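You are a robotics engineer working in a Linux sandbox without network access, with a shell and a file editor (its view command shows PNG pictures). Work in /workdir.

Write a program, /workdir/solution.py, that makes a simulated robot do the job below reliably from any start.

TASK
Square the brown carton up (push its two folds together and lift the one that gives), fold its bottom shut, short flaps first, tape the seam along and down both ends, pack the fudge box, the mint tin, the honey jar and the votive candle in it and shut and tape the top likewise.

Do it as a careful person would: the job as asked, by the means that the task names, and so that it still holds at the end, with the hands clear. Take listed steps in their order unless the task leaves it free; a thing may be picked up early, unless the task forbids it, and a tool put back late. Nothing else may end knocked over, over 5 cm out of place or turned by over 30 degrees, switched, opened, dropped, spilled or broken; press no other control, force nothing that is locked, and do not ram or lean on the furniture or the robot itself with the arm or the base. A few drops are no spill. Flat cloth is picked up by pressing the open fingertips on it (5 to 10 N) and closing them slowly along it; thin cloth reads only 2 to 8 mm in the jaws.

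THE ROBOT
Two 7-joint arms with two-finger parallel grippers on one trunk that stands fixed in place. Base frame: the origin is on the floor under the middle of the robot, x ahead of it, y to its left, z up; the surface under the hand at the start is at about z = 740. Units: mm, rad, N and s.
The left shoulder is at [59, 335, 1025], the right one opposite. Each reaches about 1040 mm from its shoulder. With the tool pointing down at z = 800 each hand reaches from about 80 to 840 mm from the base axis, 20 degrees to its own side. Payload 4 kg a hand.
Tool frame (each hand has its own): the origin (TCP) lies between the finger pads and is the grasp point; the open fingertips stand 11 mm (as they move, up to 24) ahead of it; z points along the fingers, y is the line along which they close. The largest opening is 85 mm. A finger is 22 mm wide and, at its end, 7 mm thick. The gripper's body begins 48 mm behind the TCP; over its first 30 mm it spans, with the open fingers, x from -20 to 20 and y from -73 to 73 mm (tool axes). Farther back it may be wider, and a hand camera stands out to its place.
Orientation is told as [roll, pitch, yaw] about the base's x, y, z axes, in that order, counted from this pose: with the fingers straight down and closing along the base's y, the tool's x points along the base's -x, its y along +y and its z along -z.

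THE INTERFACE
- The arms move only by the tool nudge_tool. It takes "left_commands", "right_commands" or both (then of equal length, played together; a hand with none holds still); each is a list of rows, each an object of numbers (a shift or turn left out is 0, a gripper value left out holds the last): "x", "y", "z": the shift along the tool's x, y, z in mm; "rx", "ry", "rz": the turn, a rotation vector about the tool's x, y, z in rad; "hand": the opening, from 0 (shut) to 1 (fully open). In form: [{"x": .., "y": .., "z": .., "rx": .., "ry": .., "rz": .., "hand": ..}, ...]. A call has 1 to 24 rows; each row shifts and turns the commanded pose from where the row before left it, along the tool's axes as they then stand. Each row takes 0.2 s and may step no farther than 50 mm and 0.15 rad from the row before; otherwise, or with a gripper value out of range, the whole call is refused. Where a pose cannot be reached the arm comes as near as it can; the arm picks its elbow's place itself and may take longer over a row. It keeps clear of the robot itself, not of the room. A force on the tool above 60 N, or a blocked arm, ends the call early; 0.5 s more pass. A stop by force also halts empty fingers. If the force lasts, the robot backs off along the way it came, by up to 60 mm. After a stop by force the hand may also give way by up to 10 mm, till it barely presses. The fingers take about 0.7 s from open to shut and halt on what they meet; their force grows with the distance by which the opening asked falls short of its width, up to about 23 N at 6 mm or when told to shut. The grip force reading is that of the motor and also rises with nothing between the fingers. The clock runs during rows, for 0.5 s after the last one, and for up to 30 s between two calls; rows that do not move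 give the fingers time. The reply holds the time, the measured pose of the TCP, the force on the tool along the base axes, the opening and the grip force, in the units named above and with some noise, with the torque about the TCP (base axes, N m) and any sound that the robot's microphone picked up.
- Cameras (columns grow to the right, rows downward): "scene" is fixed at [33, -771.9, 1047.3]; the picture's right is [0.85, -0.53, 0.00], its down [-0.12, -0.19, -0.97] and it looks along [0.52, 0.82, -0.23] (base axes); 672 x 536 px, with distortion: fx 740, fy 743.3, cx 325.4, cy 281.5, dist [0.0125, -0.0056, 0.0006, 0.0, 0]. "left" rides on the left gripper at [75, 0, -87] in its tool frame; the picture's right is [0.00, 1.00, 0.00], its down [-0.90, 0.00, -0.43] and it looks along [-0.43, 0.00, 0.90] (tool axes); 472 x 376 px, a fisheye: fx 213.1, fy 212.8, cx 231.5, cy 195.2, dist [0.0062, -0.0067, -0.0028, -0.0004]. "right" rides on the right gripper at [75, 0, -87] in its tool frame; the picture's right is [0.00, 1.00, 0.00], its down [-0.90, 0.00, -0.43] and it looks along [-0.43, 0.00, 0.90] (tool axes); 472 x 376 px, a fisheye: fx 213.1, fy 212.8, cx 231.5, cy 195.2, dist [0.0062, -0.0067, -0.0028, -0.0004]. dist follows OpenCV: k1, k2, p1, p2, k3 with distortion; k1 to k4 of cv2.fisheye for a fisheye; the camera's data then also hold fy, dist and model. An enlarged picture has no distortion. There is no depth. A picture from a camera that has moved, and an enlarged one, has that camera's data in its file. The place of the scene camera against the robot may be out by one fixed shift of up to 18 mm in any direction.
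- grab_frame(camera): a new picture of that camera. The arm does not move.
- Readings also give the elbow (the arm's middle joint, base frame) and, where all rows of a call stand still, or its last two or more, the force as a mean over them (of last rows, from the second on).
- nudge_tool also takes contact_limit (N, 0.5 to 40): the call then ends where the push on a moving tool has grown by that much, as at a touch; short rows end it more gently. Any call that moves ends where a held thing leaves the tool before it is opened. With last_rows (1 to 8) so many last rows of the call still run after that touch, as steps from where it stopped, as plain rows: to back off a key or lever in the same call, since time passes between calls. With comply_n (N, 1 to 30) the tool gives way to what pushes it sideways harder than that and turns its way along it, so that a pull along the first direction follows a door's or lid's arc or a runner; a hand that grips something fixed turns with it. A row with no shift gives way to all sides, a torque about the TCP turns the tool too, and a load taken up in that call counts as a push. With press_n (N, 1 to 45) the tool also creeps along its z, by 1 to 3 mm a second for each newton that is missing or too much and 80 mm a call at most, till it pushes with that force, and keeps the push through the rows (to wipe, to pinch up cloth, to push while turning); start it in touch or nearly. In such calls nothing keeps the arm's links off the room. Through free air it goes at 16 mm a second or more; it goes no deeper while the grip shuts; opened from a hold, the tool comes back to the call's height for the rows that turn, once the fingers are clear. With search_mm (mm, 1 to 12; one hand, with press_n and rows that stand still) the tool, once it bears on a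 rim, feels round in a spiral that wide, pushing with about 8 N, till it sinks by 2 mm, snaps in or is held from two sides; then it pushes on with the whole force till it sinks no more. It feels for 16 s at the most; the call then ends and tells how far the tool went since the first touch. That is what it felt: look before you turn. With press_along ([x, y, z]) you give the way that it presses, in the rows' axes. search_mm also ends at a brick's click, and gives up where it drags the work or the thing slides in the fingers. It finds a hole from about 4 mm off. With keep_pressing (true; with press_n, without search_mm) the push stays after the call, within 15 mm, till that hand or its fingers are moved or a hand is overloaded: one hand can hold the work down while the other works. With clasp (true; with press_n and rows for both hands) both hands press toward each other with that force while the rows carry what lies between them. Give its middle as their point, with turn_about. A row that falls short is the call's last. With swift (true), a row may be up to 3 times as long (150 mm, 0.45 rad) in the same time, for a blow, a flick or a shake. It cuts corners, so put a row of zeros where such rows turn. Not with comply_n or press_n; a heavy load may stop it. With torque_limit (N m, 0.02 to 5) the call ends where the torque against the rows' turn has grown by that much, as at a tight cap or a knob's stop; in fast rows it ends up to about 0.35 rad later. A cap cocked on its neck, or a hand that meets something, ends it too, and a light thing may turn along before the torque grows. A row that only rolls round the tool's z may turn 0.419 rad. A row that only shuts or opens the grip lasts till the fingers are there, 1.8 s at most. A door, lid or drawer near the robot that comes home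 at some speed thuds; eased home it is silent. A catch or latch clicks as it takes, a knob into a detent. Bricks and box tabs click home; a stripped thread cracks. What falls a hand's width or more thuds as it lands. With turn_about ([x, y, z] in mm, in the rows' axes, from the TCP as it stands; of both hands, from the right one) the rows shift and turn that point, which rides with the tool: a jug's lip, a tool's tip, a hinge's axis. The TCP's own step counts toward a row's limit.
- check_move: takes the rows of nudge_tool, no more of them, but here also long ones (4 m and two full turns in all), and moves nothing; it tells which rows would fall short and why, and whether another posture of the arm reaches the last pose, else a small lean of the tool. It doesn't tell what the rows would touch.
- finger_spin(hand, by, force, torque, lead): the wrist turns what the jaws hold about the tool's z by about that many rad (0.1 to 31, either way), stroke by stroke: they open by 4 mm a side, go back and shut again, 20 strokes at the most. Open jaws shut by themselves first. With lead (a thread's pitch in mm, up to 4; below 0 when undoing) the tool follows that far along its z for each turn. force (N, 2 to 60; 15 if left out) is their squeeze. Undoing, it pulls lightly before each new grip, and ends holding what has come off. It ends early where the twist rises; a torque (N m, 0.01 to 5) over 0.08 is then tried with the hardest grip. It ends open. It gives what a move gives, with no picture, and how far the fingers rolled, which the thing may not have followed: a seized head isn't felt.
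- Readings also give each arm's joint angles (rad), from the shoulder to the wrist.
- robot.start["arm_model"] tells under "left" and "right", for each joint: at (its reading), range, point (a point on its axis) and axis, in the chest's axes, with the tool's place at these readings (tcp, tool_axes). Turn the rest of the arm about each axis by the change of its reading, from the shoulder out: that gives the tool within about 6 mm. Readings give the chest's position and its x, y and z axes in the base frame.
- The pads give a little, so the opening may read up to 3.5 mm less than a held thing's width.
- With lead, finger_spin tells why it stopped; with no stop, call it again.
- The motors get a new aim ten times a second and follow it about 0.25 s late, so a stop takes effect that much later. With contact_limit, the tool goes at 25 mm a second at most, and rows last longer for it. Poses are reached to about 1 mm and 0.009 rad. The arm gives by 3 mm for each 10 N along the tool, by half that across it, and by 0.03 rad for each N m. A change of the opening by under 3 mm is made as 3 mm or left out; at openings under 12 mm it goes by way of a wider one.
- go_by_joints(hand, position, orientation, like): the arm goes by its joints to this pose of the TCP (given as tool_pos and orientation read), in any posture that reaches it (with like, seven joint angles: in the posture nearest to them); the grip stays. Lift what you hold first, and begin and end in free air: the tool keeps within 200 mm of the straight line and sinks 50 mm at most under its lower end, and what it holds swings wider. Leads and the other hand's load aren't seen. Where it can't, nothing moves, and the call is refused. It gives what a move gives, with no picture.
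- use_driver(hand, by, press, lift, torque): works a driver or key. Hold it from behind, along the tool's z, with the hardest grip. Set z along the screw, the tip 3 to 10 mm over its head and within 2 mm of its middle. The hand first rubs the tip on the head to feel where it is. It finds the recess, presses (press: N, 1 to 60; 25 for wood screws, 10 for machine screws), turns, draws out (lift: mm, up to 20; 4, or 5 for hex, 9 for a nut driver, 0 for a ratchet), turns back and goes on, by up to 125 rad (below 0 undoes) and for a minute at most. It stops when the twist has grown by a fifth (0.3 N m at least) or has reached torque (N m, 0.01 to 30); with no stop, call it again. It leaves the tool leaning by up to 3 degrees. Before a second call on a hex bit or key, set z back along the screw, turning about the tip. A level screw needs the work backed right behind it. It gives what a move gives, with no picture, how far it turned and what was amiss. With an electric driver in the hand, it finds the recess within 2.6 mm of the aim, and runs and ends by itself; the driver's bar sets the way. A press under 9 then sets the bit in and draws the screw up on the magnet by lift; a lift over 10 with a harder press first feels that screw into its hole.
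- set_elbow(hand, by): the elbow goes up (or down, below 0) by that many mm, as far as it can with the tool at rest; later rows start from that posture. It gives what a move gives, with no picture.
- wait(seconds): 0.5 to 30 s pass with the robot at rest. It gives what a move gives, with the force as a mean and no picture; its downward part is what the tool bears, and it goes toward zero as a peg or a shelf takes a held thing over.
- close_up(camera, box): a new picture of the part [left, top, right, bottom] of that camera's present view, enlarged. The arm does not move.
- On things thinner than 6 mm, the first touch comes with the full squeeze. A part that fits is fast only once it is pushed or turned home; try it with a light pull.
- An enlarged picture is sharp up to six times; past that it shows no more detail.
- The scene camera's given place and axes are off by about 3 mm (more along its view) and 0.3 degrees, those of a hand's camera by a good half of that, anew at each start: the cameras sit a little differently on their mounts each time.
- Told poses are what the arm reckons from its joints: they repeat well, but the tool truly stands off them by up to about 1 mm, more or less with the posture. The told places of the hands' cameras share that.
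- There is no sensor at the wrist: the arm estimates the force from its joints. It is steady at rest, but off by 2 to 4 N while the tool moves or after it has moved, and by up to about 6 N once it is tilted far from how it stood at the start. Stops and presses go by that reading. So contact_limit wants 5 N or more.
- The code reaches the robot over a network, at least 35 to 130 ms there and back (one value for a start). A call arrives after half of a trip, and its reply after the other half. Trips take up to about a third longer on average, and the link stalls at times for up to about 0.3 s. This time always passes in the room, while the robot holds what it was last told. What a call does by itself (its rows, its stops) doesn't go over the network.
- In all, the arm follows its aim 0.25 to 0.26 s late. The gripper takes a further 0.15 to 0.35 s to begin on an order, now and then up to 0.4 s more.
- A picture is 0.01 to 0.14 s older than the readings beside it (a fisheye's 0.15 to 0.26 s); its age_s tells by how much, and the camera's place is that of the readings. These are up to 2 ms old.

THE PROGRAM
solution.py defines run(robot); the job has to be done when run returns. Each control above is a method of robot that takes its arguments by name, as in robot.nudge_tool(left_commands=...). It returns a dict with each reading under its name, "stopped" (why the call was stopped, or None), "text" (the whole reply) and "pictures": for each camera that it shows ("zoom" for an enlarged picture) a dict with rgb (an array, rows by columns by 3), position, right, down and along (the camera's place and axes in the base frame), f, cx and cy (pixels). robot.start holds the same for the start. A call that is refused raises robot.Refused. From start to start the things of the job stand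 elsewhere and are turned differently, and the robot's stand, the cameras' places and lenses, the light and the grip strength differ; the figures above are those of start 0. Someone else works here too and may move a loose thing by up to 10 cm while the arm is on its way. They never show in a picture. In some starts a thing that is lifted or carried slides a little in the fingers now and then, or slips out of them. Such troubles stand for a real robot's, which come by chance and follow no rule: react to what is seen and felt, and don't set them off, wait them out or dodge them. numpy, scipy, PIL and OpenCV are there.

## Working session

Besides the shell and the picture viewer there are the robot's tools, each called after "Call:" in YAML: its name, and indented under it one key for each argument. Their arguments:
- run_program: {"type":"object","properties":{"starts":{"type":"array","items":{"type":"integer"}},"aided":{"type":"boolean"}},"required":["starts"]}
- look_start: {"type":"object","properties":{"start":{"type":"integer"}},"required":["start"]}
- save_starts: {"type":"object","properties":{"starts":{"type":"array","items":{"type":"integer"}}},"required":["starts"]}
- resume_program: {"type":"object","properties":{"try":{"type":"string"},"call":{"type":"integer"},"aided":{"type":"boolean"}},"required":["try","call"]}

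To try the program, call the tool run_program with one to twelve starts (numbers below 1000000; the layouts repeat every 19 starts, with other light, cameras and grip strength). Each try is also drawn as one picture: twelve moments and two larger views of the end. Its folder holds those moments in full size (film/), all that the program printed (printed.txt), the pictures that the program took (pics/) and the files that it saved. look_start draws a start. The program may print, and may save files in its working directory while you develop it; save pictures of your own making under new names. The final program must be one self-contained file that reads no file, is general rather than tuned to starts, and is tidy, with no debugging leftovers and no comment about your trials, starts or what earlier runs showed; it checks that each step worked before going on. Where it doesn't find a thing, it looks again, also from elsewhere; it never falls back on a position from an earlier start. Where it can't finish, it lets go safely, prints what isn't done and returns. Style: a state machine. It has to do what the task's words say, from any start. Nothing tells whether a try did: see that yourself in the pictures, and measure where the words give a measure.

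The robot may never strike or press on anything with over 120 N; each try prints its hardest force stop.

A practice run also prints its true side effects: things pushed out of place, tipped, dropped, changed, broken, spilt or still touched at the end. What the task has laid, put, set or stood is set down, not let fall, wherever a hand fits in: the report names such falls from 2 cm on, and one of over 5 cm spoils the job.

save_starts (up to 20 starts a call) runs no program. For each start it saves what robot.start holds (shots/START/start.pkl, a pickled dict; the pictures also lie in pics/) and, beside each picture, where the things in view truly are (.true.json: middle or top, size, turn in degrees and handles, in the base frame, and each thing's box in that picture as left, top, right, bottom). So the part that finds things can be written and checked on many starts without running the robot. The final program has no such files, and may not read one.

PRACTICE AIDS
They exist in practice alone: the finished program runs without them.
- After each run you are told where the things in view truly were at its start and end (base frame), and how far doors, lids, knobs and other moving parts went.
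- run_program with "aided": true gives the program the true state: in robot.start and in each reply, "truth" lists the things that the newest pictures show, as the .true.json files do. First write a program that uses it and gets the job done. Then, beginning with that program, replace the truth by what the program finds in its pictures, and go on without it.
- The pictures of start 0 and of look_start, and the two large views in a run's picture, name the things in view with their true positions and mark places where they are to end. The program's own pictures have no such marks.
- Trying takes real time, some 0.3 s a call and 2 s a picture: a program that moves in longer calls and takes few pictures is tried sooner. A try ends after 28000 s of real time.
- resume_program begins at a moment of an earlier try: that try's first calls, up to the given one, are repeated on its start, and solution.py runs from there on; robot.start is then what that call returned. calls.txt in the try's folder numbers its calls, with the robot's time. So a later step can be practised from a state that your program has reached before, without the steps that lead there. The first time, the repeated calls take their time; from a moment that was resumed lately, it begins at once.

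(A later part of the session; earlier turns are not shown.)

```bash
cd /workdir; sed -n 1,480p src/d_job.py
```

```text
# ---------------------------------------------------------------- the job

STEPS = ("square the carton up", "fold the bottom shut", "tape the bottom", "turn the carton over",
         *("pack the " + good.name for good in GOODS), "fold the top shut", "tape the top")
SAFE_LEVEL = TABLE + 330.0
CARRY_LIFT = 200.0
LEAST_ROOM = 6.0
DRAG = 80.0
MOST_SETBACKS = 8
GUN = "tape gun"


class Job:
    """The state machine: each state is a method that returns the name of the next one.

    After a setback the hands let go, and the job goes on with the state named in resume.
    """

    def __init__(self, robot):
        self.robot, self.hands = robot, Hands(robot)
        self.end = "bottom"
        self.done, self.resume = [], None
        self.carton = Place(450, -150)
        self.station = self.leaflet = self.lifted_from = None
        self.gun = self.gun_home = self.gun_hang = None
        self.gun_rest, self.gun_hold = "flat", MIDDLE_HOLD
        self.goods, self.missed = {}, []
        self.side = 1

    def run(self):
        state, setbacks = "survey", Counter()
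        while state:
            self.resume = state
            try:
                state = getattr(self, state)()
            except (Setback, self.robot.Refused) as setback:
                print(f"{state} ({self.end}): {setback}")
                setbacks[state, len(self.done)] += 1
                going_on = self.let_go(setback) and setbacks[state, len(self.done)] <= MOST_SETBACKS
                state = self.resume if going_on else None
        missing = [step for step in STEPS if step not in self.done]
        print("Not done: " + ", ".join(missing) if missing else "The carton is packed and taped.")

    def tick(self, step):
        if step not in self.done:
            self.done.append(step)

    def let_go(self, cause):
        """Lay down what the hands hold and take them clear of everything; False if that fails."""
        hands = self.hands
        try:
            hands.wait(0.5)
            first, second = HANDS[::-1] if hands.load["right"] == GUN else HANDS
            with suppress(Setback):
                self.rise(first)
            self.rise(second)
            self.rise(first)
            for hand, load in hands.load.items():
                if load == GUN:
                    self.return_gun()
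                elif load:
                    self.put_back(hand)
            for hand in filter(hands.astray, HANDS if isinstance(cause, OutOfReach) else ()):
                self.untwist(hand)
        except (Setback, self.robot.Refused) as setback:
            print(f"letting go: {setback}")
            return False
        return True

    def rise(self, hand):
        """Take a hand off the carton's side, or off what its fingers are round, and up."""
        hands = self.hands
        position, axes = hands.aim[hand] = hands.pose(hand)
        outside = self.carton.local(position)[:2]
        outside -= np.clip(outside, (-HALF_WIDTH, -HALF_LENGTH), (HALF_WIDTH, HALF_LENGTH))
        if hands.load[hand] == GUN:
            position = position + 25 * self.carton.t * np.sign(outside[1]) * (position[2] < SAFE_LEVEL - 100)
        elif hands.opening(hand) < 8 and norm(outside) > 1 and position[2] < TOP[self.end] + FLAP:
            position = position + 20 * unit(outside[0] * self.carton.n + outside[1] * self.carton.t)
        height = lack(position[2], TOP[self.end] + FLAP + (190 if hands.load[hand] == GUN else 70))
        try:
            hands.go(**{hand: [(position, axes), (position + Z * height, axes)]}, step=30)
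        except OutOfReach:
            hands.go(**{hand: [hands.eased(hand, (position + Z * height, plumb(axes)))]}, step=30)

    # ------------------------------------------------------------ looking

    def surroundings(self, without=None):
        """The convex parts of what stands about the carton."""
        parts = [(block(2000, 2000, 0, TABLE - 30), "table")]
        parts += leaflet_shape(*self.leaflet.values) if self.leaflet else []
        if GUN not in (without, self.hands.load["right"]):
            parts += gun_shape(self.gun_rest)(*self.gun.values)
        for good in GOODS:
            if good.name in self.goods and good != without:
                parts += good_shape(good)(*self.goods[good.name].values)
        return parts

    def all_but(self, thing):
        """The obstacles about a thing: the standing carton and all else."""
        return Obstacles(self.surroundings(thing) + open_shape(self.end)(*self.carton.values))

    def parked(self, hand):
        y = float(np.clip(self.carton.y + SIDE[hand] * 360, -620, 620))
        return vec(380, y, SAFE_LEVEL), frame(-Z, X), FULL_OPENING

    def aside(self, hand):
        """Where a hand is well away from the carton."""
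        return vec(330, SIDE[hand] * 560, SAFE_LEVEL + 30), frame(-Z, X), FULL_OPENING

    def untwist(self, hand):
        """Bring an arm back to its usual posture, off to the side; a wrist turns over best when nearly straight."""
        hands, outward, aside = self.hands, heading(SIDE[hand] * 20), self.aside(hand)[:2]
        fingers = unit(outward - 0.6 * Z)
        stretched = hands.arms[hand].shoulder + 400 * outward + 260 * Z + WRIST_BACK * fingers, frame(fingers, Z)
        for pose in (aside, stretched, aside):
            with suppress(OutOfReach):
                hands.go(**{hand: [pose]})
            hands.elbow_to(hand)
            with suppress(self.robot.Refused):
                hands.go_by_joints(hand, *pose)
            if pose is aside and not hands.astray(hand):
                return

    def look_down(self, point, distance):
        """A picture from over the point, with the left hand parked."""
        hands = self.hands
        poses = {"left": [self.parked("left")], "right": [hands.eased("right", above(point, distance))]}
        hands.go(**poses)
        for hand in filter(hands.astray, HANDS):
            self.untwist(hand)
            hands.go(**poses)
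        views = hands.look("right")
        hands.true_up()
        return views

    def overviews(self):
        """Pairs of pictures of the whole table, from one place after another."""
        hands = self.hands
        middle = vec(np.clip(self.carton.x, 380, 520), np.clip(self.carton.y, -330, -60), TABLE)
        for x, y in ((20, 0), (-70, -60), (80, 60), (-120, -330), (100, -300)):
            hands.both([[hands.eased(hand, above(middle + vec(x, y + offset, 0), 470))
                         for hand, offset in zip(HANDS, (380, -40))]])
            yield hands.look(*HANDS)

    def locate(self, form):
        """Find the carton in that form from above; gives the fit's further values."""
        for distance, shift in ((210, 0 * X), (300, -40 * X), (330, 50 * X - 60 * Y)):
            before = self.carton
            top = before.at(0, 0, form.level) + shift + (form.half_sizes[0] - HALF_WIDTH) * X
            result = find_carton(self.look_down(top, distance), form, before, 170)
            if result:
                self.carton = carton_place(result)
                if norm(self.carton.foot - before.foot) < 60:
                    return result.values[3:]
        raise Setback(f"the carton is not seen {form.name}")

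    def see_carton(self, hand, form):
        """Find the carton with one hand alone, which may be loaded; gives the picture."""
        pose = above(self.carton.at(0, 0, form.level), 210)[:2]
        self.hands.go(**{hand: [self.hands.eased(hand, pose)]}, step=40)
        views = self.hands.look(hand)
        result = find_carton(views, form, self.carton, 170)
        if not result:
            raise Setback(f"the carton is not seen {form.name}")
        self.carton = carton_place(result)
        return views[0]

    def at_station(self):
        return self.carton.close_to(self.station, 40, 12)

    def locate_at_station(self, form):
        """Find the standing carton, and carry it back if it has been pushed off its station."""
        self.locate(form)
        if not self.at_station():
            self.carry(form, TABLE + 90, 42)
            self.locate(form)

    def glance(self, form):
        """With both hands at the carton, see that it is still where they expect it."""
        result = settle(self.hands.look(*HANDS), form.shape, self.carton, form.extra, least=0.4)
        if not result or not self.carton.close_to(Place(*result.values[:3]), 16, 5):
            raise Setback("the carton is not where the hands expect it")
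        self.hands.true_up()

    def survey(self):
        """Find everything from above and choose where the carton is to stand."""
        hands = self.hands
        views = []
        if not hands.table:
            views = [hands.view(hand, self.robot.start["pictures"][hand]) for hand in HANDS]
            flat = find_carton(views, FLAT, self.carton, 350)
            self.carton = carton_place(flat) if flat else self.carton
        for fresh in self.overviews():
            views += fresh
            flat = find_carton(fresh[1:], FLAT, self.carton, 350)
            self.carton = carton_place(flat) if flat else self.carton
            self.gun = find_gun(fresh, self.carton, 600)[0] or self.gun
            self.leaflet = find_leaflet(views, Place(700, self.carton.y), 300)
            for good in GOODS:
                place = find_good(fresh, good, Place(470, self.carton.y + 250), 380)
                self.goods.update({good.name: place} if place else {})
            if flat and self.gun and len(self.goods) == len(GOODS):
                self.side = slot_side(fresh[1:], self.carton)
                self.station = self.choose_station(views)
                return "square_up"
        raise Setback("the carton, the tape gun or one of the goods is not found")

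    def reassess(self):
        """See from several places how far the carton has been erected, and go on from there."""
        forms = {"survey": FLAT, "stand_up": TUBE, "fold_short": open_form("bottom")}
        centre = self.carton.at(0, 0, TABLE)
        views = self.look_down(centre + 30 * X + 70 * Y, 480)
        for shift in (-70 * Y, 70 * X):
            views = views[-1:] + self.look_down(centre + shift, 480)
            fits = {}
            for state, form in forms.items():
                rough = find_carton(views, form, self.carton, 200)
                fits[state] = rough and settle(views, form.shape, carton_place(rough), form.extra)
            if any(fits.values()):
                state = max(filter(fits.get, fits), key=lambda name: fits[name].support)
                self.carton = carton_place(fits[state])
                return state
        raise Setback("the carton is neither flat nor squared up")

    def choose_station(self, views):
        """The place with the most room for the carton and the hands, well within reach."""
        grid = level_grid((450, -200), 300, 330, TABLE, 5)
        bare = np.max([view.sample("table", grid) * view.sample("seen", grid) for view in views], axis=0)
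        inside = np.all(np.abs(self.carton.local(grid)[..., :2]) < (HALF_TUBE + 8, FLAT_HALF_LENGTH + 8), axis=-1)
        taken = grid[cv2.blur(np.maximum(bare, inside).astype(np.float32), (3, 3)) < 0.4]
        goods = np.array([place.foot for place in self.goods.values()])
        gun = self.gun.world([GUN_ROLL, MIDDLE_HOLD.point, GUN_ROLLER])
        leaflet = self.leaflet.world(slab((0,), range(-210, 211, 30), (0,))) if self.leaflet else None

        def cost(place):
            def gap(points, half_n=HALF_WIDTH):
                return np.linalg.norm(lack((half_n, HALF_LENGTH), np.abs(place.local(points)[:, :2])), axis=1)
            total = ((place.x - 440) / 10) ** 2 + ((place.y + 200) / 12) ** 2
            total += 5 * (gap(taken, HALF_TUBE) < 6).sum()
            total += (lack(gap(goods), 90) ** 2).sum() / 4 + (lack(gap(gun), (115, 110, 60)) ** 2).sum() / 4
            return total + (0 if leaflet is None else lack(gap(leaflet).min(), 105) ** 2 / 6)
        return min((Place(x, y) for x in range(370, 521, 10) for y in range(-330, -99, 10)), key=cost)

    # ------------------------------------------------------------ erecting

    def fold_fingers(self, stance, lifted, backed, lift_lean=4.0, back_lean=0.0):
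        """Both hands' waypoints with the fingers' inner edges at two points (along, height).

        The stance is how far beyond the folds' middle the fingers are, and how far they pitch.
        """
        carton, (offset, pitch), pair = self.carton, stance, []
        along = carton.t * self.side
        for (v, z), lean, outward in ((lifted, lift_lean, along), (backed, back_lean, -along)):
            axes = turn(carton.n * self.side, -lean) @ turn(carton.t, pitch) @ frame(-Z, outward)
            edge = carton.at(offset, 0, TABLE + z + 5 * sin(abs(pitch))) + along * v
            pair.append(tip_at(edge + axes[:, 0] * 11, axes))
        return pair[::self.side]

    def beside_folds(self, stance, height):
        return self.fold_fingers(stance, (FLAT_HALF_LENGTH + 7, height), (-FLAT_HALF_LENGTH - 7, height))

    def bending_fingers(self, stance, bend):
        """The fingers at the folds of the carton as it opens."""
        short = bend.opened - bend.rolled
        lifted = vec(bend.hinge, BOARD) + 220 * vec(cos(bend.rolled), sin(bend.rolled))
        backed = vec(bend.hinge, BOARD) + 150 * vec(-cos(short), sin(short))
        across = unit(backed - lifted) * bend.squeeze
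        lifted += across + BOARD * vec(max(sin(bend.rolled), sin(min(short, 90))), -1)
        lifted[1] = max(lifted[1], 1.5 + 11 * sin(bend.lift_lean))
        slope = max(bend.back_lean, short - 90)
        backed -= across + BOARD * vec(sin(short), cos(short)) + bend.overlap * vec(sin(slope), cos(slope))
        return self.fold_fingers(stance, lifted, backed, bend.lift_lean, bend.back_lean)

    def choose_stance(self):
        """The stance at the flat carton's folds with room for both hands, within their reach."""
        things = Obstacles(self.surroundings())

        def cost(stance):
            pairs = [self.beside_folds(stance, 10)]
            pairs += [self.bending_fingers(stance, Bend(*row)) for row in OPENING[2::3] + EASING[-2:]]
            room = min(things.room(*pose) for pose in pairs[0])
            return lack(room, 6) + self.hands.strain(pairs) + abs(stance[0]) / 20 + abs(stance[1]) / 3
        return min(product(range(-40, 41, 10), range(-12, 13, 4)), key=cost)

    def square_up(self):
        """Push the folds together, lift the one that gives and bend the carton past square."""
        hands, fold, self.resume = self.hands, FLAT_HALF_LENGTH, "survey"
        for _ in range(4):
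            stance = self.choose_stance()
            hands.both([self.beside_folds(stance, 90)])
            result = settle(hands.look(*HANDS), flat_shape, self.carton, least=0.4)
            if not result:
                raise Setback("the flat carton is not where it was")
            before, self.carton = self.carton, carton_place(result)
            if self.carton.close_to(before, 12, 4):
                break
        hands.both([self.beside_folds(stance, z) for z in (70, 18)], step=25)
        self.glance(FLAT)
        self.resume = "reassess"
        hands.both([self.fold_fingers(stance, (fold + gap, z), (-fold - gap, 1)) for gap, z in
                    ((7, 1.5), (-4, 1.5), (-8, 16.5), (-14, 16.5))], step=5)
        self.check_squeeze()
        for rows, step in ((LIFTING, 8), (OPENING, 13)):
            hands.both([self.bending_fingers(stance, Bend(*row)) for row in rows], step=step)
        hands.wait(3)
        hands.both([self.bending_fingers(stance, Bend(*row)) for row in EASING], step=18)
        lifter, backer = HANDS[::self.side]
        along = self.carton.t * self.side
        hands.go(**{lifter: [hands.shifted(lifter, along * v + Z * z) for v, z in ((10, 0), (25, 30), (50, 240))],
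                    backer: [hands.shifted(backer, -along * v + Z * z) for v, z in ((10, 0), (20, 30), (40, 130))]})
        self.carton = Place(*self.carton.at(0, 7 * self.side, 0)[:2], self.carton.yaw)
        return "stand_up"

    def check_squeeze(self):
        pushes = [SIDE[hand] * self.hands.force(hand) @ self.carton.t for hand in HANDS]
        if min(pushes) < 1 or sum(pushes) < 7:
            raise Setback("the hands do not feel the carton between them")

    def squeeze(self, pair_at):
        """Close the clasp on the carton's end walls and check that it bears."""
        self.hands.true_up()
        self.hands.both([pair_at(4), pair_at(-6)], step=9)
        self.check_squeeze()

    def carry(self, form, height, slant):
        """Lift the carton between both hands, clasped at that height, and set it down at its station."""
        hands, start, over = self.hands, self.carton, form.level + 100 - height

        def pitched(pitch, gap, share=0.0, lift=0.0):
            place = start.towards(self.station, share)
            return clasp(place.at(0, 0, height + lift), place.t, gap, turn(place.t, pitch) @ place.n, slant)

        def cost(pitch):
            pairs = [pitched(pitch, gap, share) for gap in (25, -6) for share in (0, 1)]
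            return hands.strain(pairs) + hands.strain([pitched(pitch, 45, 0, over)]) / 2 + abs(pitch) / 4
        pair_at = partial(pitched, min(range(-30, 31, 5), key=cost))
        hands.both([pair_at(45, 0, over), pair_at(25)])
        self.glance(form)
        self.squeeze(pair_at)
        hands.both([pair_at(-6, share, 65) for share in (0, 0.5, 1)] + [pair_at(-6, 1, 10)], step=20, spin=3.5)
        hands.both([pair_at(-6, 1, -2), pair_at(8, 1, -1)], step=6)
        self.carton = self.station
        hands.both([pair_at(25, 1), pair_at(45, 1, over)])

    def stand_up(self):
        """Stand the squared carton at its station with its bottom flaps up."""
        hands, self.resume = self.hands, "reassess"
        height, _ = self.locate(TUBE)
        if height < 2 * HALF_WIDTH - 15:
            raise Setback("the carton has not stayed square")
        self.tick("square the carton up")
        if not self.carton.close_to(self.station, 25, 5):
            self.carry(TUBE, TUBE.level - 28, 55)
            self.locate(TUBE)
        start = self.carton

        def pair_at(gap, angle=0.0, lift=0.0):
            place = start.towards(self.station, angle / 90)
            rotation = turn(place.t, angle)
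            centre = place.at(0, 0, TABLE + HALF_WIDTH * cos(angle) + HALF_TUBE * sin(angle) + lift)
            return clasp(centre + rotation @ (38 * Z - 32 * place.n), place.t, gap,
                         rotation @ (place.n * cos(50) + Z * sin(50)), 12)
        hands.reach(pair_at(50, 0, 120))
        hands.both([pair_at(30)])
        self.glance(TUBE)
        self.squeeze(pair_at)
        hands.both([pair_at(-6, angle, 22) for angle in np.linspace(0, 90, 13)], step=25)
        hands.both([pair_at(-6, 90, -1), pair_at(5, 90)], step=8)
        self.carton = self.station
        hands.both([pair_at(35, 90), pair_at(60, 90, 130)], step=30)
        return "fold_short"

    def turn_over(self):
        """Turn the carton over between both hands, so that its open top is up."""
        self.locate(roof_form("bottom", 90.0))
        hands, start = self.hands, self.carton

        def pair_at(gap, z, angle=0.0, slant=22.0):
            place, pair = start.towards(self.station, angle / 180), []
            for position, axes, opening in clasp(place.at(0, 0, TABLE + z), place.t, gap, place.n, slant):
                pair.append((position, frame(axes[:, 2], turn(place.t, angle) @ place.n), opening))
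            return pair
        hands.reach(pair_at(70, 220))
        hands.both([pair_at(30, 92)])
        self.glance(roof_form("bottom", 90.0))
        self.squeeze(lambda gap: pair_at(gap, 92))
        hands.both([pair_at(-6, 140), pair_at(-6, 185, 0, 0)], step=15, spin=4.6)
        hands.both([pair_at(-6, 185, angle, 0) for angle in (45, 90, 135, 180)])
        hands.both([pair_at(-6, 130, 180), pair_at(-6, 100, 180)], step=15, spin=4.6)
        hands.both([pair_at(-6, 86, 180)], step=5)
        self.carton, self.end, self.resume = self.station, "top", "check_open"
        hands.both([pair_at(8, 88, 180), pair_at(35, 95, 180)], step=12)
        hands.both([pair_at(70, 260, 180)])
        return "check_open"

    def check_open(self):
        self.locate(open_form("top"))
        self.tick("turn the carton over")
        return "pack"

    # ------------------------------------------------------------ folding

    def flap_finger(self, hinge, inward, axes, angle, radius, clear):
        """The waypoint with a shut finger's edge on the outside of a flap that stands at the angle."""
        point = (hinge + radius * (Z * cos(angle) + inward * sin(angle))
                 + (BOARD + clear) * (Z * sin(angle) - inward * cos(angle)))
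        return tip_at(point + axes[:, 0] * 10 * np.clip((80 - angle) / 12, -1, 1), axes)

    def fold_short(self):
        """Bend both short flaps far inwards, so that they spring back no higher than level."""
        hands = self.hands
        self.locate_at_station(open_form(self.end))
        carton = self.carton

        def finger(side, angle, clear):
            hinge = carton.at(0, side * (HALF_LENGTH - BOARD), TOP[self.end] - 2 * BOARD)
            down = -Z - side * carton.t * 0.2 * min(1, angle / 60)
            return self.flap_finger(hinge, -side * carton.t, frame(down, side * carton.t), angle, 52, clear)

        def pair_at(angle, clear=0.0, lift=0.0):
            return [raised(finger(side, angle, clear), lift) for side in (1, -1)]
        hands.both([pair_at(0, 40, 70)])
        self.glance(open_form(self.end))
        hands.both([pair_at(0, 10)])
        hands.both([pair_at(angle) for angle in np.linspace(0, 156, 14)], step=14)
        hands.wait(8)
        push = max(norm(hands.force(hand)) for hand in HANDS)
        hands.both([pair_at(angle) for angle in (140, 120, 105, 90, 70)] + [pair_at(70, 0, 130)])
        if push > 24:
            raise Setback("a short flap has met something")
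        return "fold_long"

    def fold_long(self):
        """Fold both long flaps down over the short ones; they spring back to a roof."""
        hands = self.hands
        self.locate_at_station(roof_form(self.end, 0.0))
        carton = self.carton

        def finger(side, angle, clear):
            hinge = carton.at(side * (HALF_WIDTH - BOARD), side * 16, TOP[self.end] - BOARD)
            down = turn(carton.t, side * 10 * min(1, angle / 45)) @ turn(carton.n, -side * 30) @ -Z
            return self.flap_finger(hinge, -side * carton.n, frame(down, side * carton.n), angle, 56, clear)

        def pair_at(angle, clear=0.0, lift=0.0):
            return [raised(finger(side, angle, clear), lift + BOARD * sin(angle)) for side in (1, -1)]
        hands.both([pair_at(0, 25, 70)])
        self.glance(roof_form(self.end, 0.0))
        hands.both([pair_at(0, 10)])
        if not hands.both([pair_at(angle) for angle in np.linspace(0, 97, 10)], step=12, touch=30):
            self.resume = "fold_short"
            raise Setback("a long flap has met a short one")
        hands.wait(4)
        hands.both([pair_at(angle) for angle in (80, 65, 50, 35)] + [pair_at(35, 20, 90)])
        if min(self.locate(roof_form(self.end, 50.0))) < 35:
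            raise Setback("a long flap has not stayed folded")
        self.tick(f"fold the {self.end} shut")
        return "spot_gun"

    # ------------------------------------------------------------ taping

    def gun_grasp(self, swing=0.0, lift=0.0):
        """The pose that holds the gun's handle, lifted about the roller by the angle of swing."""
        gun, point = self.gun, self.gun_hold.point
        n, t, z = rested(point, self.gun_rest)
        grip = gun.at(n, t, max(z + 7, TABLE + 30) + lift)
        return grip + (150 - point[0]) * (gun.n * (1 - cos(swing)) + Z * sin(swing)), frame(-Z, -gun.n)

    def gun_carried(self):
        return self.hands.eased("right", (vec(480, self.carton.y - 350, TABLE + 430), frame(-Z, X)))

    def swing_gun_clear(self):
        """Take the hanging gun away from the carton, and only then turn it."""
        position, axes = self.gun_carried()
        self.hands.go(right=[(position, self.hands.aim["right"][1]), (position, axes)], spin=7)

    def over_gun(self, lift):
        return self.hands.eased("right", (*self.gun_grasp(0, lift), 55))

    def spot_gun(self):
```

```bash
cd /workdir; sed -n 480,960p src/d_job.py
```

```text
    def spot_gun(self):
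        """Bring the right hand over the gun till that is seen lying flat where it is expected."""
        hands, self.resume = self.hands, "seek_gun"
        self.gun_rest, self.gun_hold = "flat", MIDDLE_HOLD
        for lift in (160, 230, 160, 195):
            hands.go([self.parked("left")], [self.over_gun(300), self.over_gun(lift)])
            place, rest = find_gun(hands.look("right"), self.gun, 220)
            if rest == "flat":
                before, self.gun = self.gun, place
                if place.close_to(before, 20, 8):
                    return "tape"
            elif rest:
                break
        raise Setback("the tape gun does not lie where it did")

    def seek_gun(self):
        """Look for the gun all over the table, and from nearer at how it rests."""
        for views in self.overviews():
            rough, _ = find_gun(views, self.carton, 650)
            for shift in (110 * Y, -110 * Y, -90 * X) if rough else ():
                place, rest = find_gun(self.look_down(rough.at(0, 0, TABLE) + shift, 380), rough, 150)
                if not place:
                    continue
                self.gun, self.gun_rest, self.gun_hold = place, rest, MIDDLE_HOLD
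                if rest != "flat":
                    return "flip_gun" if rest == "flipped" else "topple_gun"
                self.hands.go(right=[self.over_gun(300)])
                return "tape"
        raise Setback("the tape gun is not found")

    def topple_gun(self):
        """Take the gun that stands on its edge by its roll, bring it into the open and lay it on its plate."""
        hands, self.resume = self.hands, "spot_gun"
        n, _, hub = rested(GUN_ROLL, self.gun_rest)
        side = np.sign(GUN_RESTS[self.gun_rest][0])
        start = Place(*self.gun.at(n, 0, 0)[:2], self.gun.yaw)
        spot = Place(450, self.carton.y - 355, 230 - 90 * side)

        def pose(place, angle=0.0, back=0.0):
            rotation = turn(place.n, -side * angle)
            reach = rotation @ (Z * (hub - TABLE + 36 + back) - side * 24 * place.t)
            return place.at(0, side * 24, TABLE + angle / 5) + reach, rotation @ frame(-Z, -side * place.n)
        hands.go(right=[hands.eased("right", (*pose(start, 0, 230), FULL_OPENING)), pose(start, 0, 60)])
        self.feel_down("right", pose(start), "beside the tape roll")
        hands.grip("right", 0)
        hands.go(right=[pose(place, 0, 20) for place in (start, Place(spot.x, spot.y, start.yaw), spot)], step=20)
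        hands.elbow_to("right")
        hands.go(right=[pose(spot, angle) for angle in range(0, 49, 8)], step=10)
        hands.grip("right", FULL_OPENING)
        hands.go(right=[pose(spot, 48, 55)], step=8)
        hands.go(right=[hands.eased("right", pose(spot, 0, 230))])
        self.gun = Place(*spot.at(-n, side * 75, 0)[:2], spot.yaw)
        return "spot_gun"

    def handle_grasp(self, facing):
        """The waypoint at the resting gun's handle, leaning if it must; facing is 1 for the camera over the roll."""
        things, arm, gun = self.all_but(GUN), self.hands.arms["right"], self.gun

        def pose(tilt, lean):
            axes = turn(gun.n, tilt) @ turn(gun.t, lean) @ frame(-Z, facing * gun.n)
            return self.gun_grasp(0, abs(tilt) / 5)[0], axes, 55

        def cost(angles):
            return arm.strain([pose(*angles)]) + 3 * lack(things.room(*pose(*angles)), 10) + abs(angles[0])
        return pose(*min(product((0, -15, 15), (0, -15, 15, -30, 30)), key=cost))

    def high_over(self, pose, lift):
        return self.hands.eased("right", (pose[0] + Z * lift, plumb(pose[1])))

    def flip_gun(self):
        """Let the gun that lies upside down hang by its handle's end, and lay it on its other face."""
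        hands, self.gun_hold, self.resume = self.hands, END_HOLD, "spot_gun"
        pose = self.handle_grasp(1)
        hands.go(right=[self.high_over(pose, 300), raised(pose, 70)])
        self.feel_down("right", pose, "beside the gun's handle")
        self.shut_on_gun()
        hands.go(right=[self.high_over(pose, 380)], step=20)
        self.swing_gun_clear()
        self.return_gun()
        return "spot_gun"

    def feel_down(self, hand, waypoint, where):
        self.hands.true_up()
        if not self.hands.go(**{hand: [waypoint]}, touch=10):
            raise Setback(f"the fingers met something {where}")

    def shut_on_gun(self):
        hands = self.hands
        hands.grip("right", 0)
        if not 15 < hands.opening("right") < 28:
            hands.grip("right", 55)
            raise Setback("the fingers did not shut on the gun's handle")
        hands.load["right"], self.gun_home = GUN, self.gun_home or self.gun

    def take_gun(self):
        hands, pose = self.hands, self.handle_grasp(-1)
        hands.go(right=[hands.eased("right", raised(pose, 160))])
        for lift in (50, 0):
            self.feel_down("right", raised(pose, lift), "beside the gun's handle")
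            place = place_by_handle(hands.look("right"), self.gun)
            if not place or not self.gun.close_to(place, 11, 4):
                raise Setback("the tape gun has been moved")
        self.shut_on_gun()
        hands.go(right=[self.high_over(pose, 150)], step=15)
        hands.go(right=[self.high_over(pose, 360)])

    def untwist_loaded(self):
        """Turn the right upper arm back to its usual posture where it stands upright, so that the gun keeps still."""
        hands, back = self.hands, self.hands.aim["right"]
        upright = hands.arms["right"].shoulder + vec(290, -85, 215), back[1]
        hands.go(right=[upright], step=25)
        hands.elbow_to("right")
        with suppress(self.robot.Refused):
            hands.go_by_joints("right", *upright)
        hands.go(right=[back], step=25)

    def tip_gun(self):
        """With the left hand, tip the gun in the right one till its handle rests on the palm."""
        hands, grip = self.hands, vec(470, -340, TABLE + 450)

        def finger(droop, clear=0.0):
            ahead, up = Y * cos(droop) - Z * sin(droop), Y * sin(droop) + Z * cos(droop)
            return tip_at(grip + 127 * ahead + (17 + clear) * up - 15 * X, frame(-Y - Z, X))
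        hands.go(right=[(grip, frame(-Z, -Y))], spin=7)
        if hands.astray("right"):
            self.untwist_loaded()
        hands.go([raised(hands.aim["left"], 190), finger(0, 60), finger(0, 10)])
        hands.go([finger(droop) for droop in np.linspace(0, GUN_HANG[3], 6)], step=12)
        hands.go([finger(GUN_HANG[3], 120)])
        self.swing_gun_clear()

    def carry_gun(self):
        try:
            self.hands.go(right=[self.gun_carried()], spin=7)
        except OutOfReach:
            self.hands.go_by_joints("right", *self.gun_carried())

    def return_gun(self):
        """Stand the hanging gun on its roller where it came from, and lay its handle down.

        One that was taken upside down is first swung past plumb.
        """
        hands, droop = self.hands, self.gun_hold.droop
        self.carry_gun()
        if self.gun_rest == "flipped":
            position, axes = self.gun_carried()
            hands.go(right=[hands.eased("right", (position, turn(Y, -70) @ axes))], spin=7)
            hands.wait(2)
            self.carry_gun()
        self.gun, self.gun_rest = self.gun_home, "flat"
        high = hands.eased("right", self.gun_grasp(droop, 420 - 5 * droop))
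        hands.go(right=[high, self.gun_grasp(droop, 28)], spin=7)
        hands.go(right=[self.gun_grasp(swing) for swing in np.arange(droop - 2, -1, -10)], step=15)
        hands.load["right"] = self.gun_home = None
        hands.grip("right", 55)
        hands.go(right=[self.gun_grasp(0, 80), self.over_gun(300)])

    def roller_at(self, along, height, pitch):
        """The right hand's waypoint with the gun's roller there, from the middle of the seam."""
        carton, hang = self.carton, gun_axes(self.gun_hang[3])
        axes = turn(carton.n, pitch) @ np.column_stack([-Z, -carton.t, -carton.n]) @ hang.T
        return carton.at(0, along, TOP[self.end] + height) - axes @ (self.gun_hang[:3] + hang @ GUN_ROLLER), axes

    def measure_gun(self):
        """See with the left camera how the gun hangs in the right hand."""
        hands, carton = self.hands, self.carton
        self.gun_hang = vec(*GUN_HANG)
        pose = self.roller_at(-250, TABLE + 130 - TOP[self.end], 0)
        middle = carton.at(0, -200, TABLE + 250)
        for rise in (40, 28):
            back = carton.t * cos(rise) + Z * sin(rise)
            hands.go([(middle + back * 200 - carton.n * CAMERA_OUT, frame(-back, carton.n), FULL_OPENING)],
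                     [raised(pose, 60), pose], spin=7)
            result = fit(hands.look("left"), held_gun_shape(*hands.pose("right")), GUN_HANG, (15, 1, 15, 8),
                         WIDE_REACHES)
            if result.support > 0.4 and np.all(np.abs(result.values - GUN_HANG) < (25, 5, 25, 12)):
                self.gun_hang = result.values
                hands.true_up()
                return
        raise Setback("the gun is not seen in the hand")

    def holding_flaps(self, along, height, opening):
        """The left hand's waypoint with a finger on either side of the seam."""
        carton = self.carton
        return tip_at(carton.at(0, along, TOP[self.end] + height),
                      frame(-Z * cos(20) - carton.t * sin(20), -carton.t), opening)

    def bracing(self, height):
        """The left hand's waypoint on the far flap, out of the way of the gun."""
        carton, things, poses = self.carton, Obstacles(self.surroundings()), []
        for azimuth in (35, 30, 25):
            axes = frame(-(carton.t * cos(azimuth) + carton.n * sin(azimuth)) * cos(33) - Z * sin(33), Z)
            poses.append(tip_at(carton.at(58, 75, TOP[self.end] - 13) + axes[:, 0] * 10, axes))
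        best = min(poses, key=lambda pose: lack(things.room(*pose), 10)
                   + self.hands.arms["left"].strain([pose]))
        return raised(best, height + 13)

    def lay_tape(self):
        """Roll the tape up the right end, along the seam and down the left end, and cut it."""
        hands, carton, edge = self.hands, self.carton, HALF_LENGTH
        deeper = np.zeros(3)

        def roll(rows, **options):
            hands.go(right=[(position + deeper, axes) for position, axes in (self.roller_at(*row) for row in rows)],
                     **options)

        def bear(row, way, force):
            for _ in range(3):
                missing = force + hands.force("right") @ way
                if -7 < missing < 2:
                    break
                deeper[:] += way * np.clip(missing, -1, 4)
                roll([row], step=5)

        def check_free():
            if norm(hands.force("right")) > 10:
                raise Setback("the gun has met something on its way to the carton")
        hands.go([self.holding_flaps(30, 150, 75), self.holding_flaps(0, 85, 75)],
                 [self.roller_at(-200, 40, 30), self.roller_at(-160, -45, 56)], spin=7)
        check_free()
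        hands.true_up()
        hands.go([self.holding_flaps(0, height, opening) for height, opening in (
            (50, 75), (42, 62), (42, 62), (28, 62), (28, 44), (28, 44), (28, 44), (12, 44),
            (12, 26), (12, 26), (12, 26), (-10, 26))], step=8)
        hands.sounds.clear()
        roll([(-134, -45, 56)], step=20)
        check_free()
        roll([(-118, -45, 56)], step=5)
        bear((-118, -45, 56), carton.t, 7)
        roll([(-118, -4, 56)], step=8)
        if not hands.heard("rip"):
            raise Setback("the tape has not taken on the end wall")
        deeper[:] /= 2
        roll([(-120, 6, 52), (-119, 12, 44), (-110, 12, 34), (-100, 8, 28), (-90, 6, 25)], step=12, spin=5.7)
        deeper[:] = 0
        bear((-90, 6, 25), -Z, 8)
        roll([(-60, 6, 20)], step=12)
        hands.go([self.holding_flaps(0, 25, 40), self.holding_flaps(50, 60, 40), self.bracing(60), self.bracing(10)])
        hands.elbow_to("left", TABLE + 300)
        hands.elbow_to("right")
        hands.go([self.bracing(-13)], step=6)
        for row in ((0, 6, 15), (40, 6, 11)):
            roll([row], step=14)
            bear(row, -Z, 8)
            hands.elbow_to("right")
        for rows in ([(80, 7, 5)], [(105, 9, -10), (113, 10, -25)]):
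            roll(rows, step=14, spin=5.7)
            hands.elbow_to("right")
        roll([(edge + 12 * sin(a), 12 * cos(a), pitch) for a, pitch in ((30, -35), (60, -42), (90, -48))],
             step=15, spin=5.7)
        hands.sounds.clear()
        hands.tare("right")
        roll([(116, -8, -50), (112, -14, -50), (110, -28, -50)], step=6)
        bear((110, -28, -50), -carton.t, 5 if hands.heard("rip") else 9)
        with suppress(OutOfReach):
            roll([(110, -50, -50)], step=6)
        roll([(120, -50, -46), (126, -50, -36), (134, -50, -26)], step=10, spin=4.6)
        roll([(170, -30, -26)], step=15)
        roll([(170, 60, -10), (-100, 120, 10)])
        hands.go([self.bracing(60)])
        self.resume = "check_tape"
        if not hands.heard("snap"):
            raise Setback("the tape was not heard to part")

    def tape(self):
        """Take the gun, tape the seam unless that is done, and lay the gun back where it was."""
        self.resume = "spot_gun"
        self.take_gun()
        if f"tape the {self.end}" not in self.done:
            self.tip_gun()
            self.see_carton("left", roof_form(self.end, 60.0))
            if not self.at_station():
                self.resume = "stand_back"
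                raise Setback("the carton has been pushed off its station")
            self.measure_gun()
            self.lay_tape()
        self.return_gun()
        return "check_tape"

    def stand_back(self):
        self.locate_at_station(roof_form(self.end, 60.0))
        return "spot_gun"

    def check_tape(self):
        """See that the tape lies along the whole seam and down both ends."""
        hands, level = self.hands, TOP[self.end]
        self.locate(roof_form(self.end, 90.0))
        carton = self.carton
        parts = {"seam": (hands.look("right")[0], np.arange(-100, 101, 5), (level,))}
        hands.both([[above(carton.at(0, SIDE[hand] * 270, level), 170) for hand in HANDS]])
        for hand, view in zip(HANDS, hands.look(*HANDS)):
            parts[hand + " end"] = view, (SIDE[hand] * HALF_LENGTH,), level - np.arange(12, 33, 4)
        for name, (view, ts, zs) in parts.items():
            if taped_share(view, carton, ts, zs) < 0.97:
                self.resume = "spot_gun"
                raise Setback(f"the tape does not lie on the {name}")
        self.tick(f"tape the {self.end}")
        if self.gun_home:
            return "spot_gun"
        return "turn_over" if self.end == "bottom" else "finish"

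    # ------------------------------------------------------------ packing

    def grip_height(self, good):
        """How high over a good's foot the TCP holds it."""
        return max(good.height - 28, 4) + (4 if good.length else 0) + finger_length(good.width)

    def leaning(self, good, camera):
        """The hand's axes at a good: it leans to the camera's side or away, as it will in the carton."""
        return frame(-Z * cos(good.lean) + np.sign(good.slot[1]) * camera * sin(good.lean), camera)

    def pick_pose(self, good, yaw):
        return self.goods[good.name].at(0, 0, TABLE + self.grip_height(good)), self.leaning(good, heading(yaw))

    def place_pose(self, good, lift):
        """The pose with the good that high over its slot; higher up it is over the carton's middle."""
        carton, (across, along), share = self.carton, good.slot, np.clip((170 - lift) / 120, 0, 1)
        tilt = good.tilt * share
        height = 1.5 * BOARD + lift + self.grip_height(good) * cos(tilt) + good.width / 2 * sin(abs(tilt))
        return (carton.at(across * share, along, TABLE + height),
                turn(carton.t, -tilt) @ self.leaning(good, -np.sign(along) * carton.t))

    def room_to_pick(self, good, things, yaw):
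        pose = self.pick_pose(good, yaw)
        return min(things.room(*raised(pose, z), good.width + 22) for z in (0, 40, 80, 120))

    def choose_grasp(self, good):
        """The hand and the yaw with the most room about the good, within reach and unlike those that missed."""
        things, place = self.all_but(good), self.goods[good.name]
        inside = [self.place_pose(good, lift) for lift in (50, CARRY_LIFT)]

        def cost(grasp):
            arm, pose = self.hands.arms[grasp[0]], self.pick_pose(good, grasp[1])
            strain = arm.strain([pose, raised(pose, CARRY_LIFT), *inside])
            roll = abs(arm.roll(*pose) - arm.middle_roll)
            misses = sum(abs(wrap(grasp[1] - yaw)) < 50 for yaw in self.missed)
            return (lack(self.room_to_pick(good, things, grasp[1]), 15) + 2 * strain + 5 * misses
                    + roll / 25 + lack(150, roll) / 3 - SIDE[grasp[0]])
        return min(product(HANDS, (place.yaw, place.yaw + 180) if good.length else range(0, 360, 15)), key=cost)

    def make_way(self, hand):
        """Lift both hands over the open carton, and take the other one aside."""
        hands, other = self.hands, HANDS[hand == "left"]
        hands.both([[hands.shifted(h, Z * lack(hands.aim[h][0][2], TABLE + CARRY_LIFT + 20)) for h in HANDS]])
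        hands.go(**{other: [self.aside(other)]})

    def approach(self, good):
        """Bring a hand over the good till it is seen where it is expected; gives the hand and its yaw."""
        hands = self.hands
        for _ in range(4):
            hand, yaw = self.choose_grasp(good)
            pose = (*self.pick_pose(good, yaw), FULL_OPENING)
            room = self.room_to_pick(good, self.all_but(good), yaw)
            self.make_way(hand)
            hands.go(**{hand: [raised(pose, CARRY_LIFT), raised(pose, 100 if room > LEAST_ROOM else CARRY_LIFT)]})
            before = self.goods.pop(good.name)
            place = find_good(hands.look(hand), good, before, 170, self.all_but(good))
            if not place:
                self.missed.append(yaw)
                raise Setback(f"the {good.name} is not where it was")
            self.goods[good.name] = place
            if place.close_to(before, 15, 15 if good.length else 90):
                return hand, yaw + wrap(place.yaw - yaw, 180) if good.length else yaw
        raise Setback(f"the {good.name} is not seen twice in one place")

    def pick(self, good):
        """Take the good from the table; gives the hand that holds it."""
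        hands, (hand, yaw) = self.hands, self.approach(good)
        if self.room_to_pick(good, self.all_but(good), yaw) < LEAST_ROOM:
            self.resume = "drag_good"
            raise Setback(f"the {good.name} cannot be grasped where it lies")
        self.missed.append(yaw)
        place = self.goods[good.name]
        pose = self.lifted_from = self.pick_pose(good, yaw)
        for lift in (45, 0):
            self.feel_down(hand, (*raised(pose, lift), good.width + 22), "at the " + good.name)
            result = settle(hands.look(hand), good_shape(good), place, least=0.4)
            if not result or not place.close_to(Place(*result.values), 10, 8 if good.length else 90):
                raise Setback(f"the {good.name} has been moved")
        hands.grip(hand, 0)
        if abs(hands.opening(hand) - good.width) > 5:
            hands.grip(hand, good.width + 22)
            raise Setback(f"the fingers did not shut on the {good.name}")
        hands.load[hand], self.missed = good.name, []
        hands.go(**{hand: [raised(pose, 40), raised(pose, CARRY_LIFT)]}, step=35)
        return hand

    def drag_good(self):
        """With a fingertip on its top, draw the next good to where there is room to grasp it."""
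        hands, good, self.resume, self.missed = self.hands, self.next_good(), "pack", []
        things, top = self.all_but(good), self.goods[good.name].at(0, 0, TABLE + good.height)

        def pose(yaw, distance, lift):
            away = heading(yaw)
            return tip_at(top + away * distance + Z * lift, frame(-Z * cos(28) - away * sin(28), away))

        def cost(drag):
            arm, yaw = hands.arms[drag[0]], drag[1]
            way = [pose(yaw, distance, lift) for distance, lift in ((0, 200), (0, 100), (0, 5), (DRAG, 5))]
            goal = top + heading(yaw) * DRAG - Z * good.height / 2
            return (5 * lack(min(things.room(*waypoint) for waypoint in way), 10) + 2 * arm.strain(way)
                    + lack(things.distance(goal[None])[0], 100) + 2 * lack(goal[0], NEAR_EDGE + 80)
                    + lack(150, abs(arm.roll(*way[2][:2]) - arm.middle_roll)))
        hand, yaw = min(product(HANDS, range(0, 360, 15)), key=cost)
        self.make_way(hand)
        hands.go(**{hand: [hands.eased(hand, pose(yaw, 0, 200)), pose(yaw, 0, 75)]})
        hands.true_up()
        if hands.go(**{hand: [pose(yaw, 0, -6)]}, touch=6):
            raise Setback(f"the finger has not met the {good.name}")
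        lift = hands.aim[hand][0][2] - pose(yaw, 0, 0)[0][2] - 2.5
        hands.go(**{hand: [pose(yaw, 0, lift), pose(yaw, DRAG, lift)]}, step=8)
        hands.go(**{hand: [pose(yaw, DRAG, 100)]})
        self.goods[good.name] = Place(*(top + heading(yaw) * DRAG)[:2], self.goods[good.name].yaw)
        return "pack"

    def put_back(self, hand):
        """Set a good down where it was taken from."""
        hands, pose = self.hands, self.lifted_from
        hands.go(**{hand: [raised(pose, CARRY_LIFT), raised(pose, 70)]})
        hands.go(**{hand: [pose]}, touch=9)
        hands.load[hand] = None
        hands.grip(hand, hands.opening(hand) + 22)
        hands.go(**{hand: [raised(pose, CARRY_LIFT)]})

    def next_good(self):
        return next((good for good in GOODS if "pack the " + good.name not in self.done), None)

    def seek_good(self):
        """Look for the next good all over the table, and then in the carton."""
        good = self.next_good()
        for views in self.overviews():
            place = find_good(views, good, Place(470, self.carton.y + 150), 500, self.all_but(good))
            if place:
                self.goods[good.name] = place
                return "pack"
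        self.locate(open_form("top"))
        if not lies_inside(self.hands.look("right")[0], good, self.carton):
            raise Setback(f"the {good.name} is not found")
        self.tick("pack the " + good.name)
        return "pack"

    def pack(self):
        """Put the next good into the carton."""
        hands, good = self.hands, self.next_good()
        if not good:
            return "fold_short"
        if good.name not in self.goods:
            return "seek_good"
        if len(self.missed) > 2:
            return "drag_good"
        hand = self.pick(good)
        self.see_carton(hand, open_form("top"))
        way = [self.place_pose(good, lift) for lift in (CARRY_LIFT, 170, 50, 1)]
        hands.go(**{hand: way[:1]})
        hands.true_up()
        if not hands.go(**{hand: way[1:]}, touch=9) and hands.aim[hand][0][2] > way[-1][0][2] + 18:
            raise Setback(f"the {good.name} met something on its way into the carton")
        hands.load[hand] = None
        del self.goods[good.name]
        hands.grip(hand, good.width + 8)
        hands.go(**{hand: way[-2::-1]}, step=30)
        if not lies_inside(self.see_carton(hand, open_form("top")), good, self.carton):
            raise Setback(f"the {good.name} is not seen in the carton")
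        self.tick("pack the " + good.name)
        return "pack"

    def finish(self):
        self.hands.both([[self.parked(hand) for hand in HANDS]])
        return None


def run(robot):
    Job(robot).run()
```

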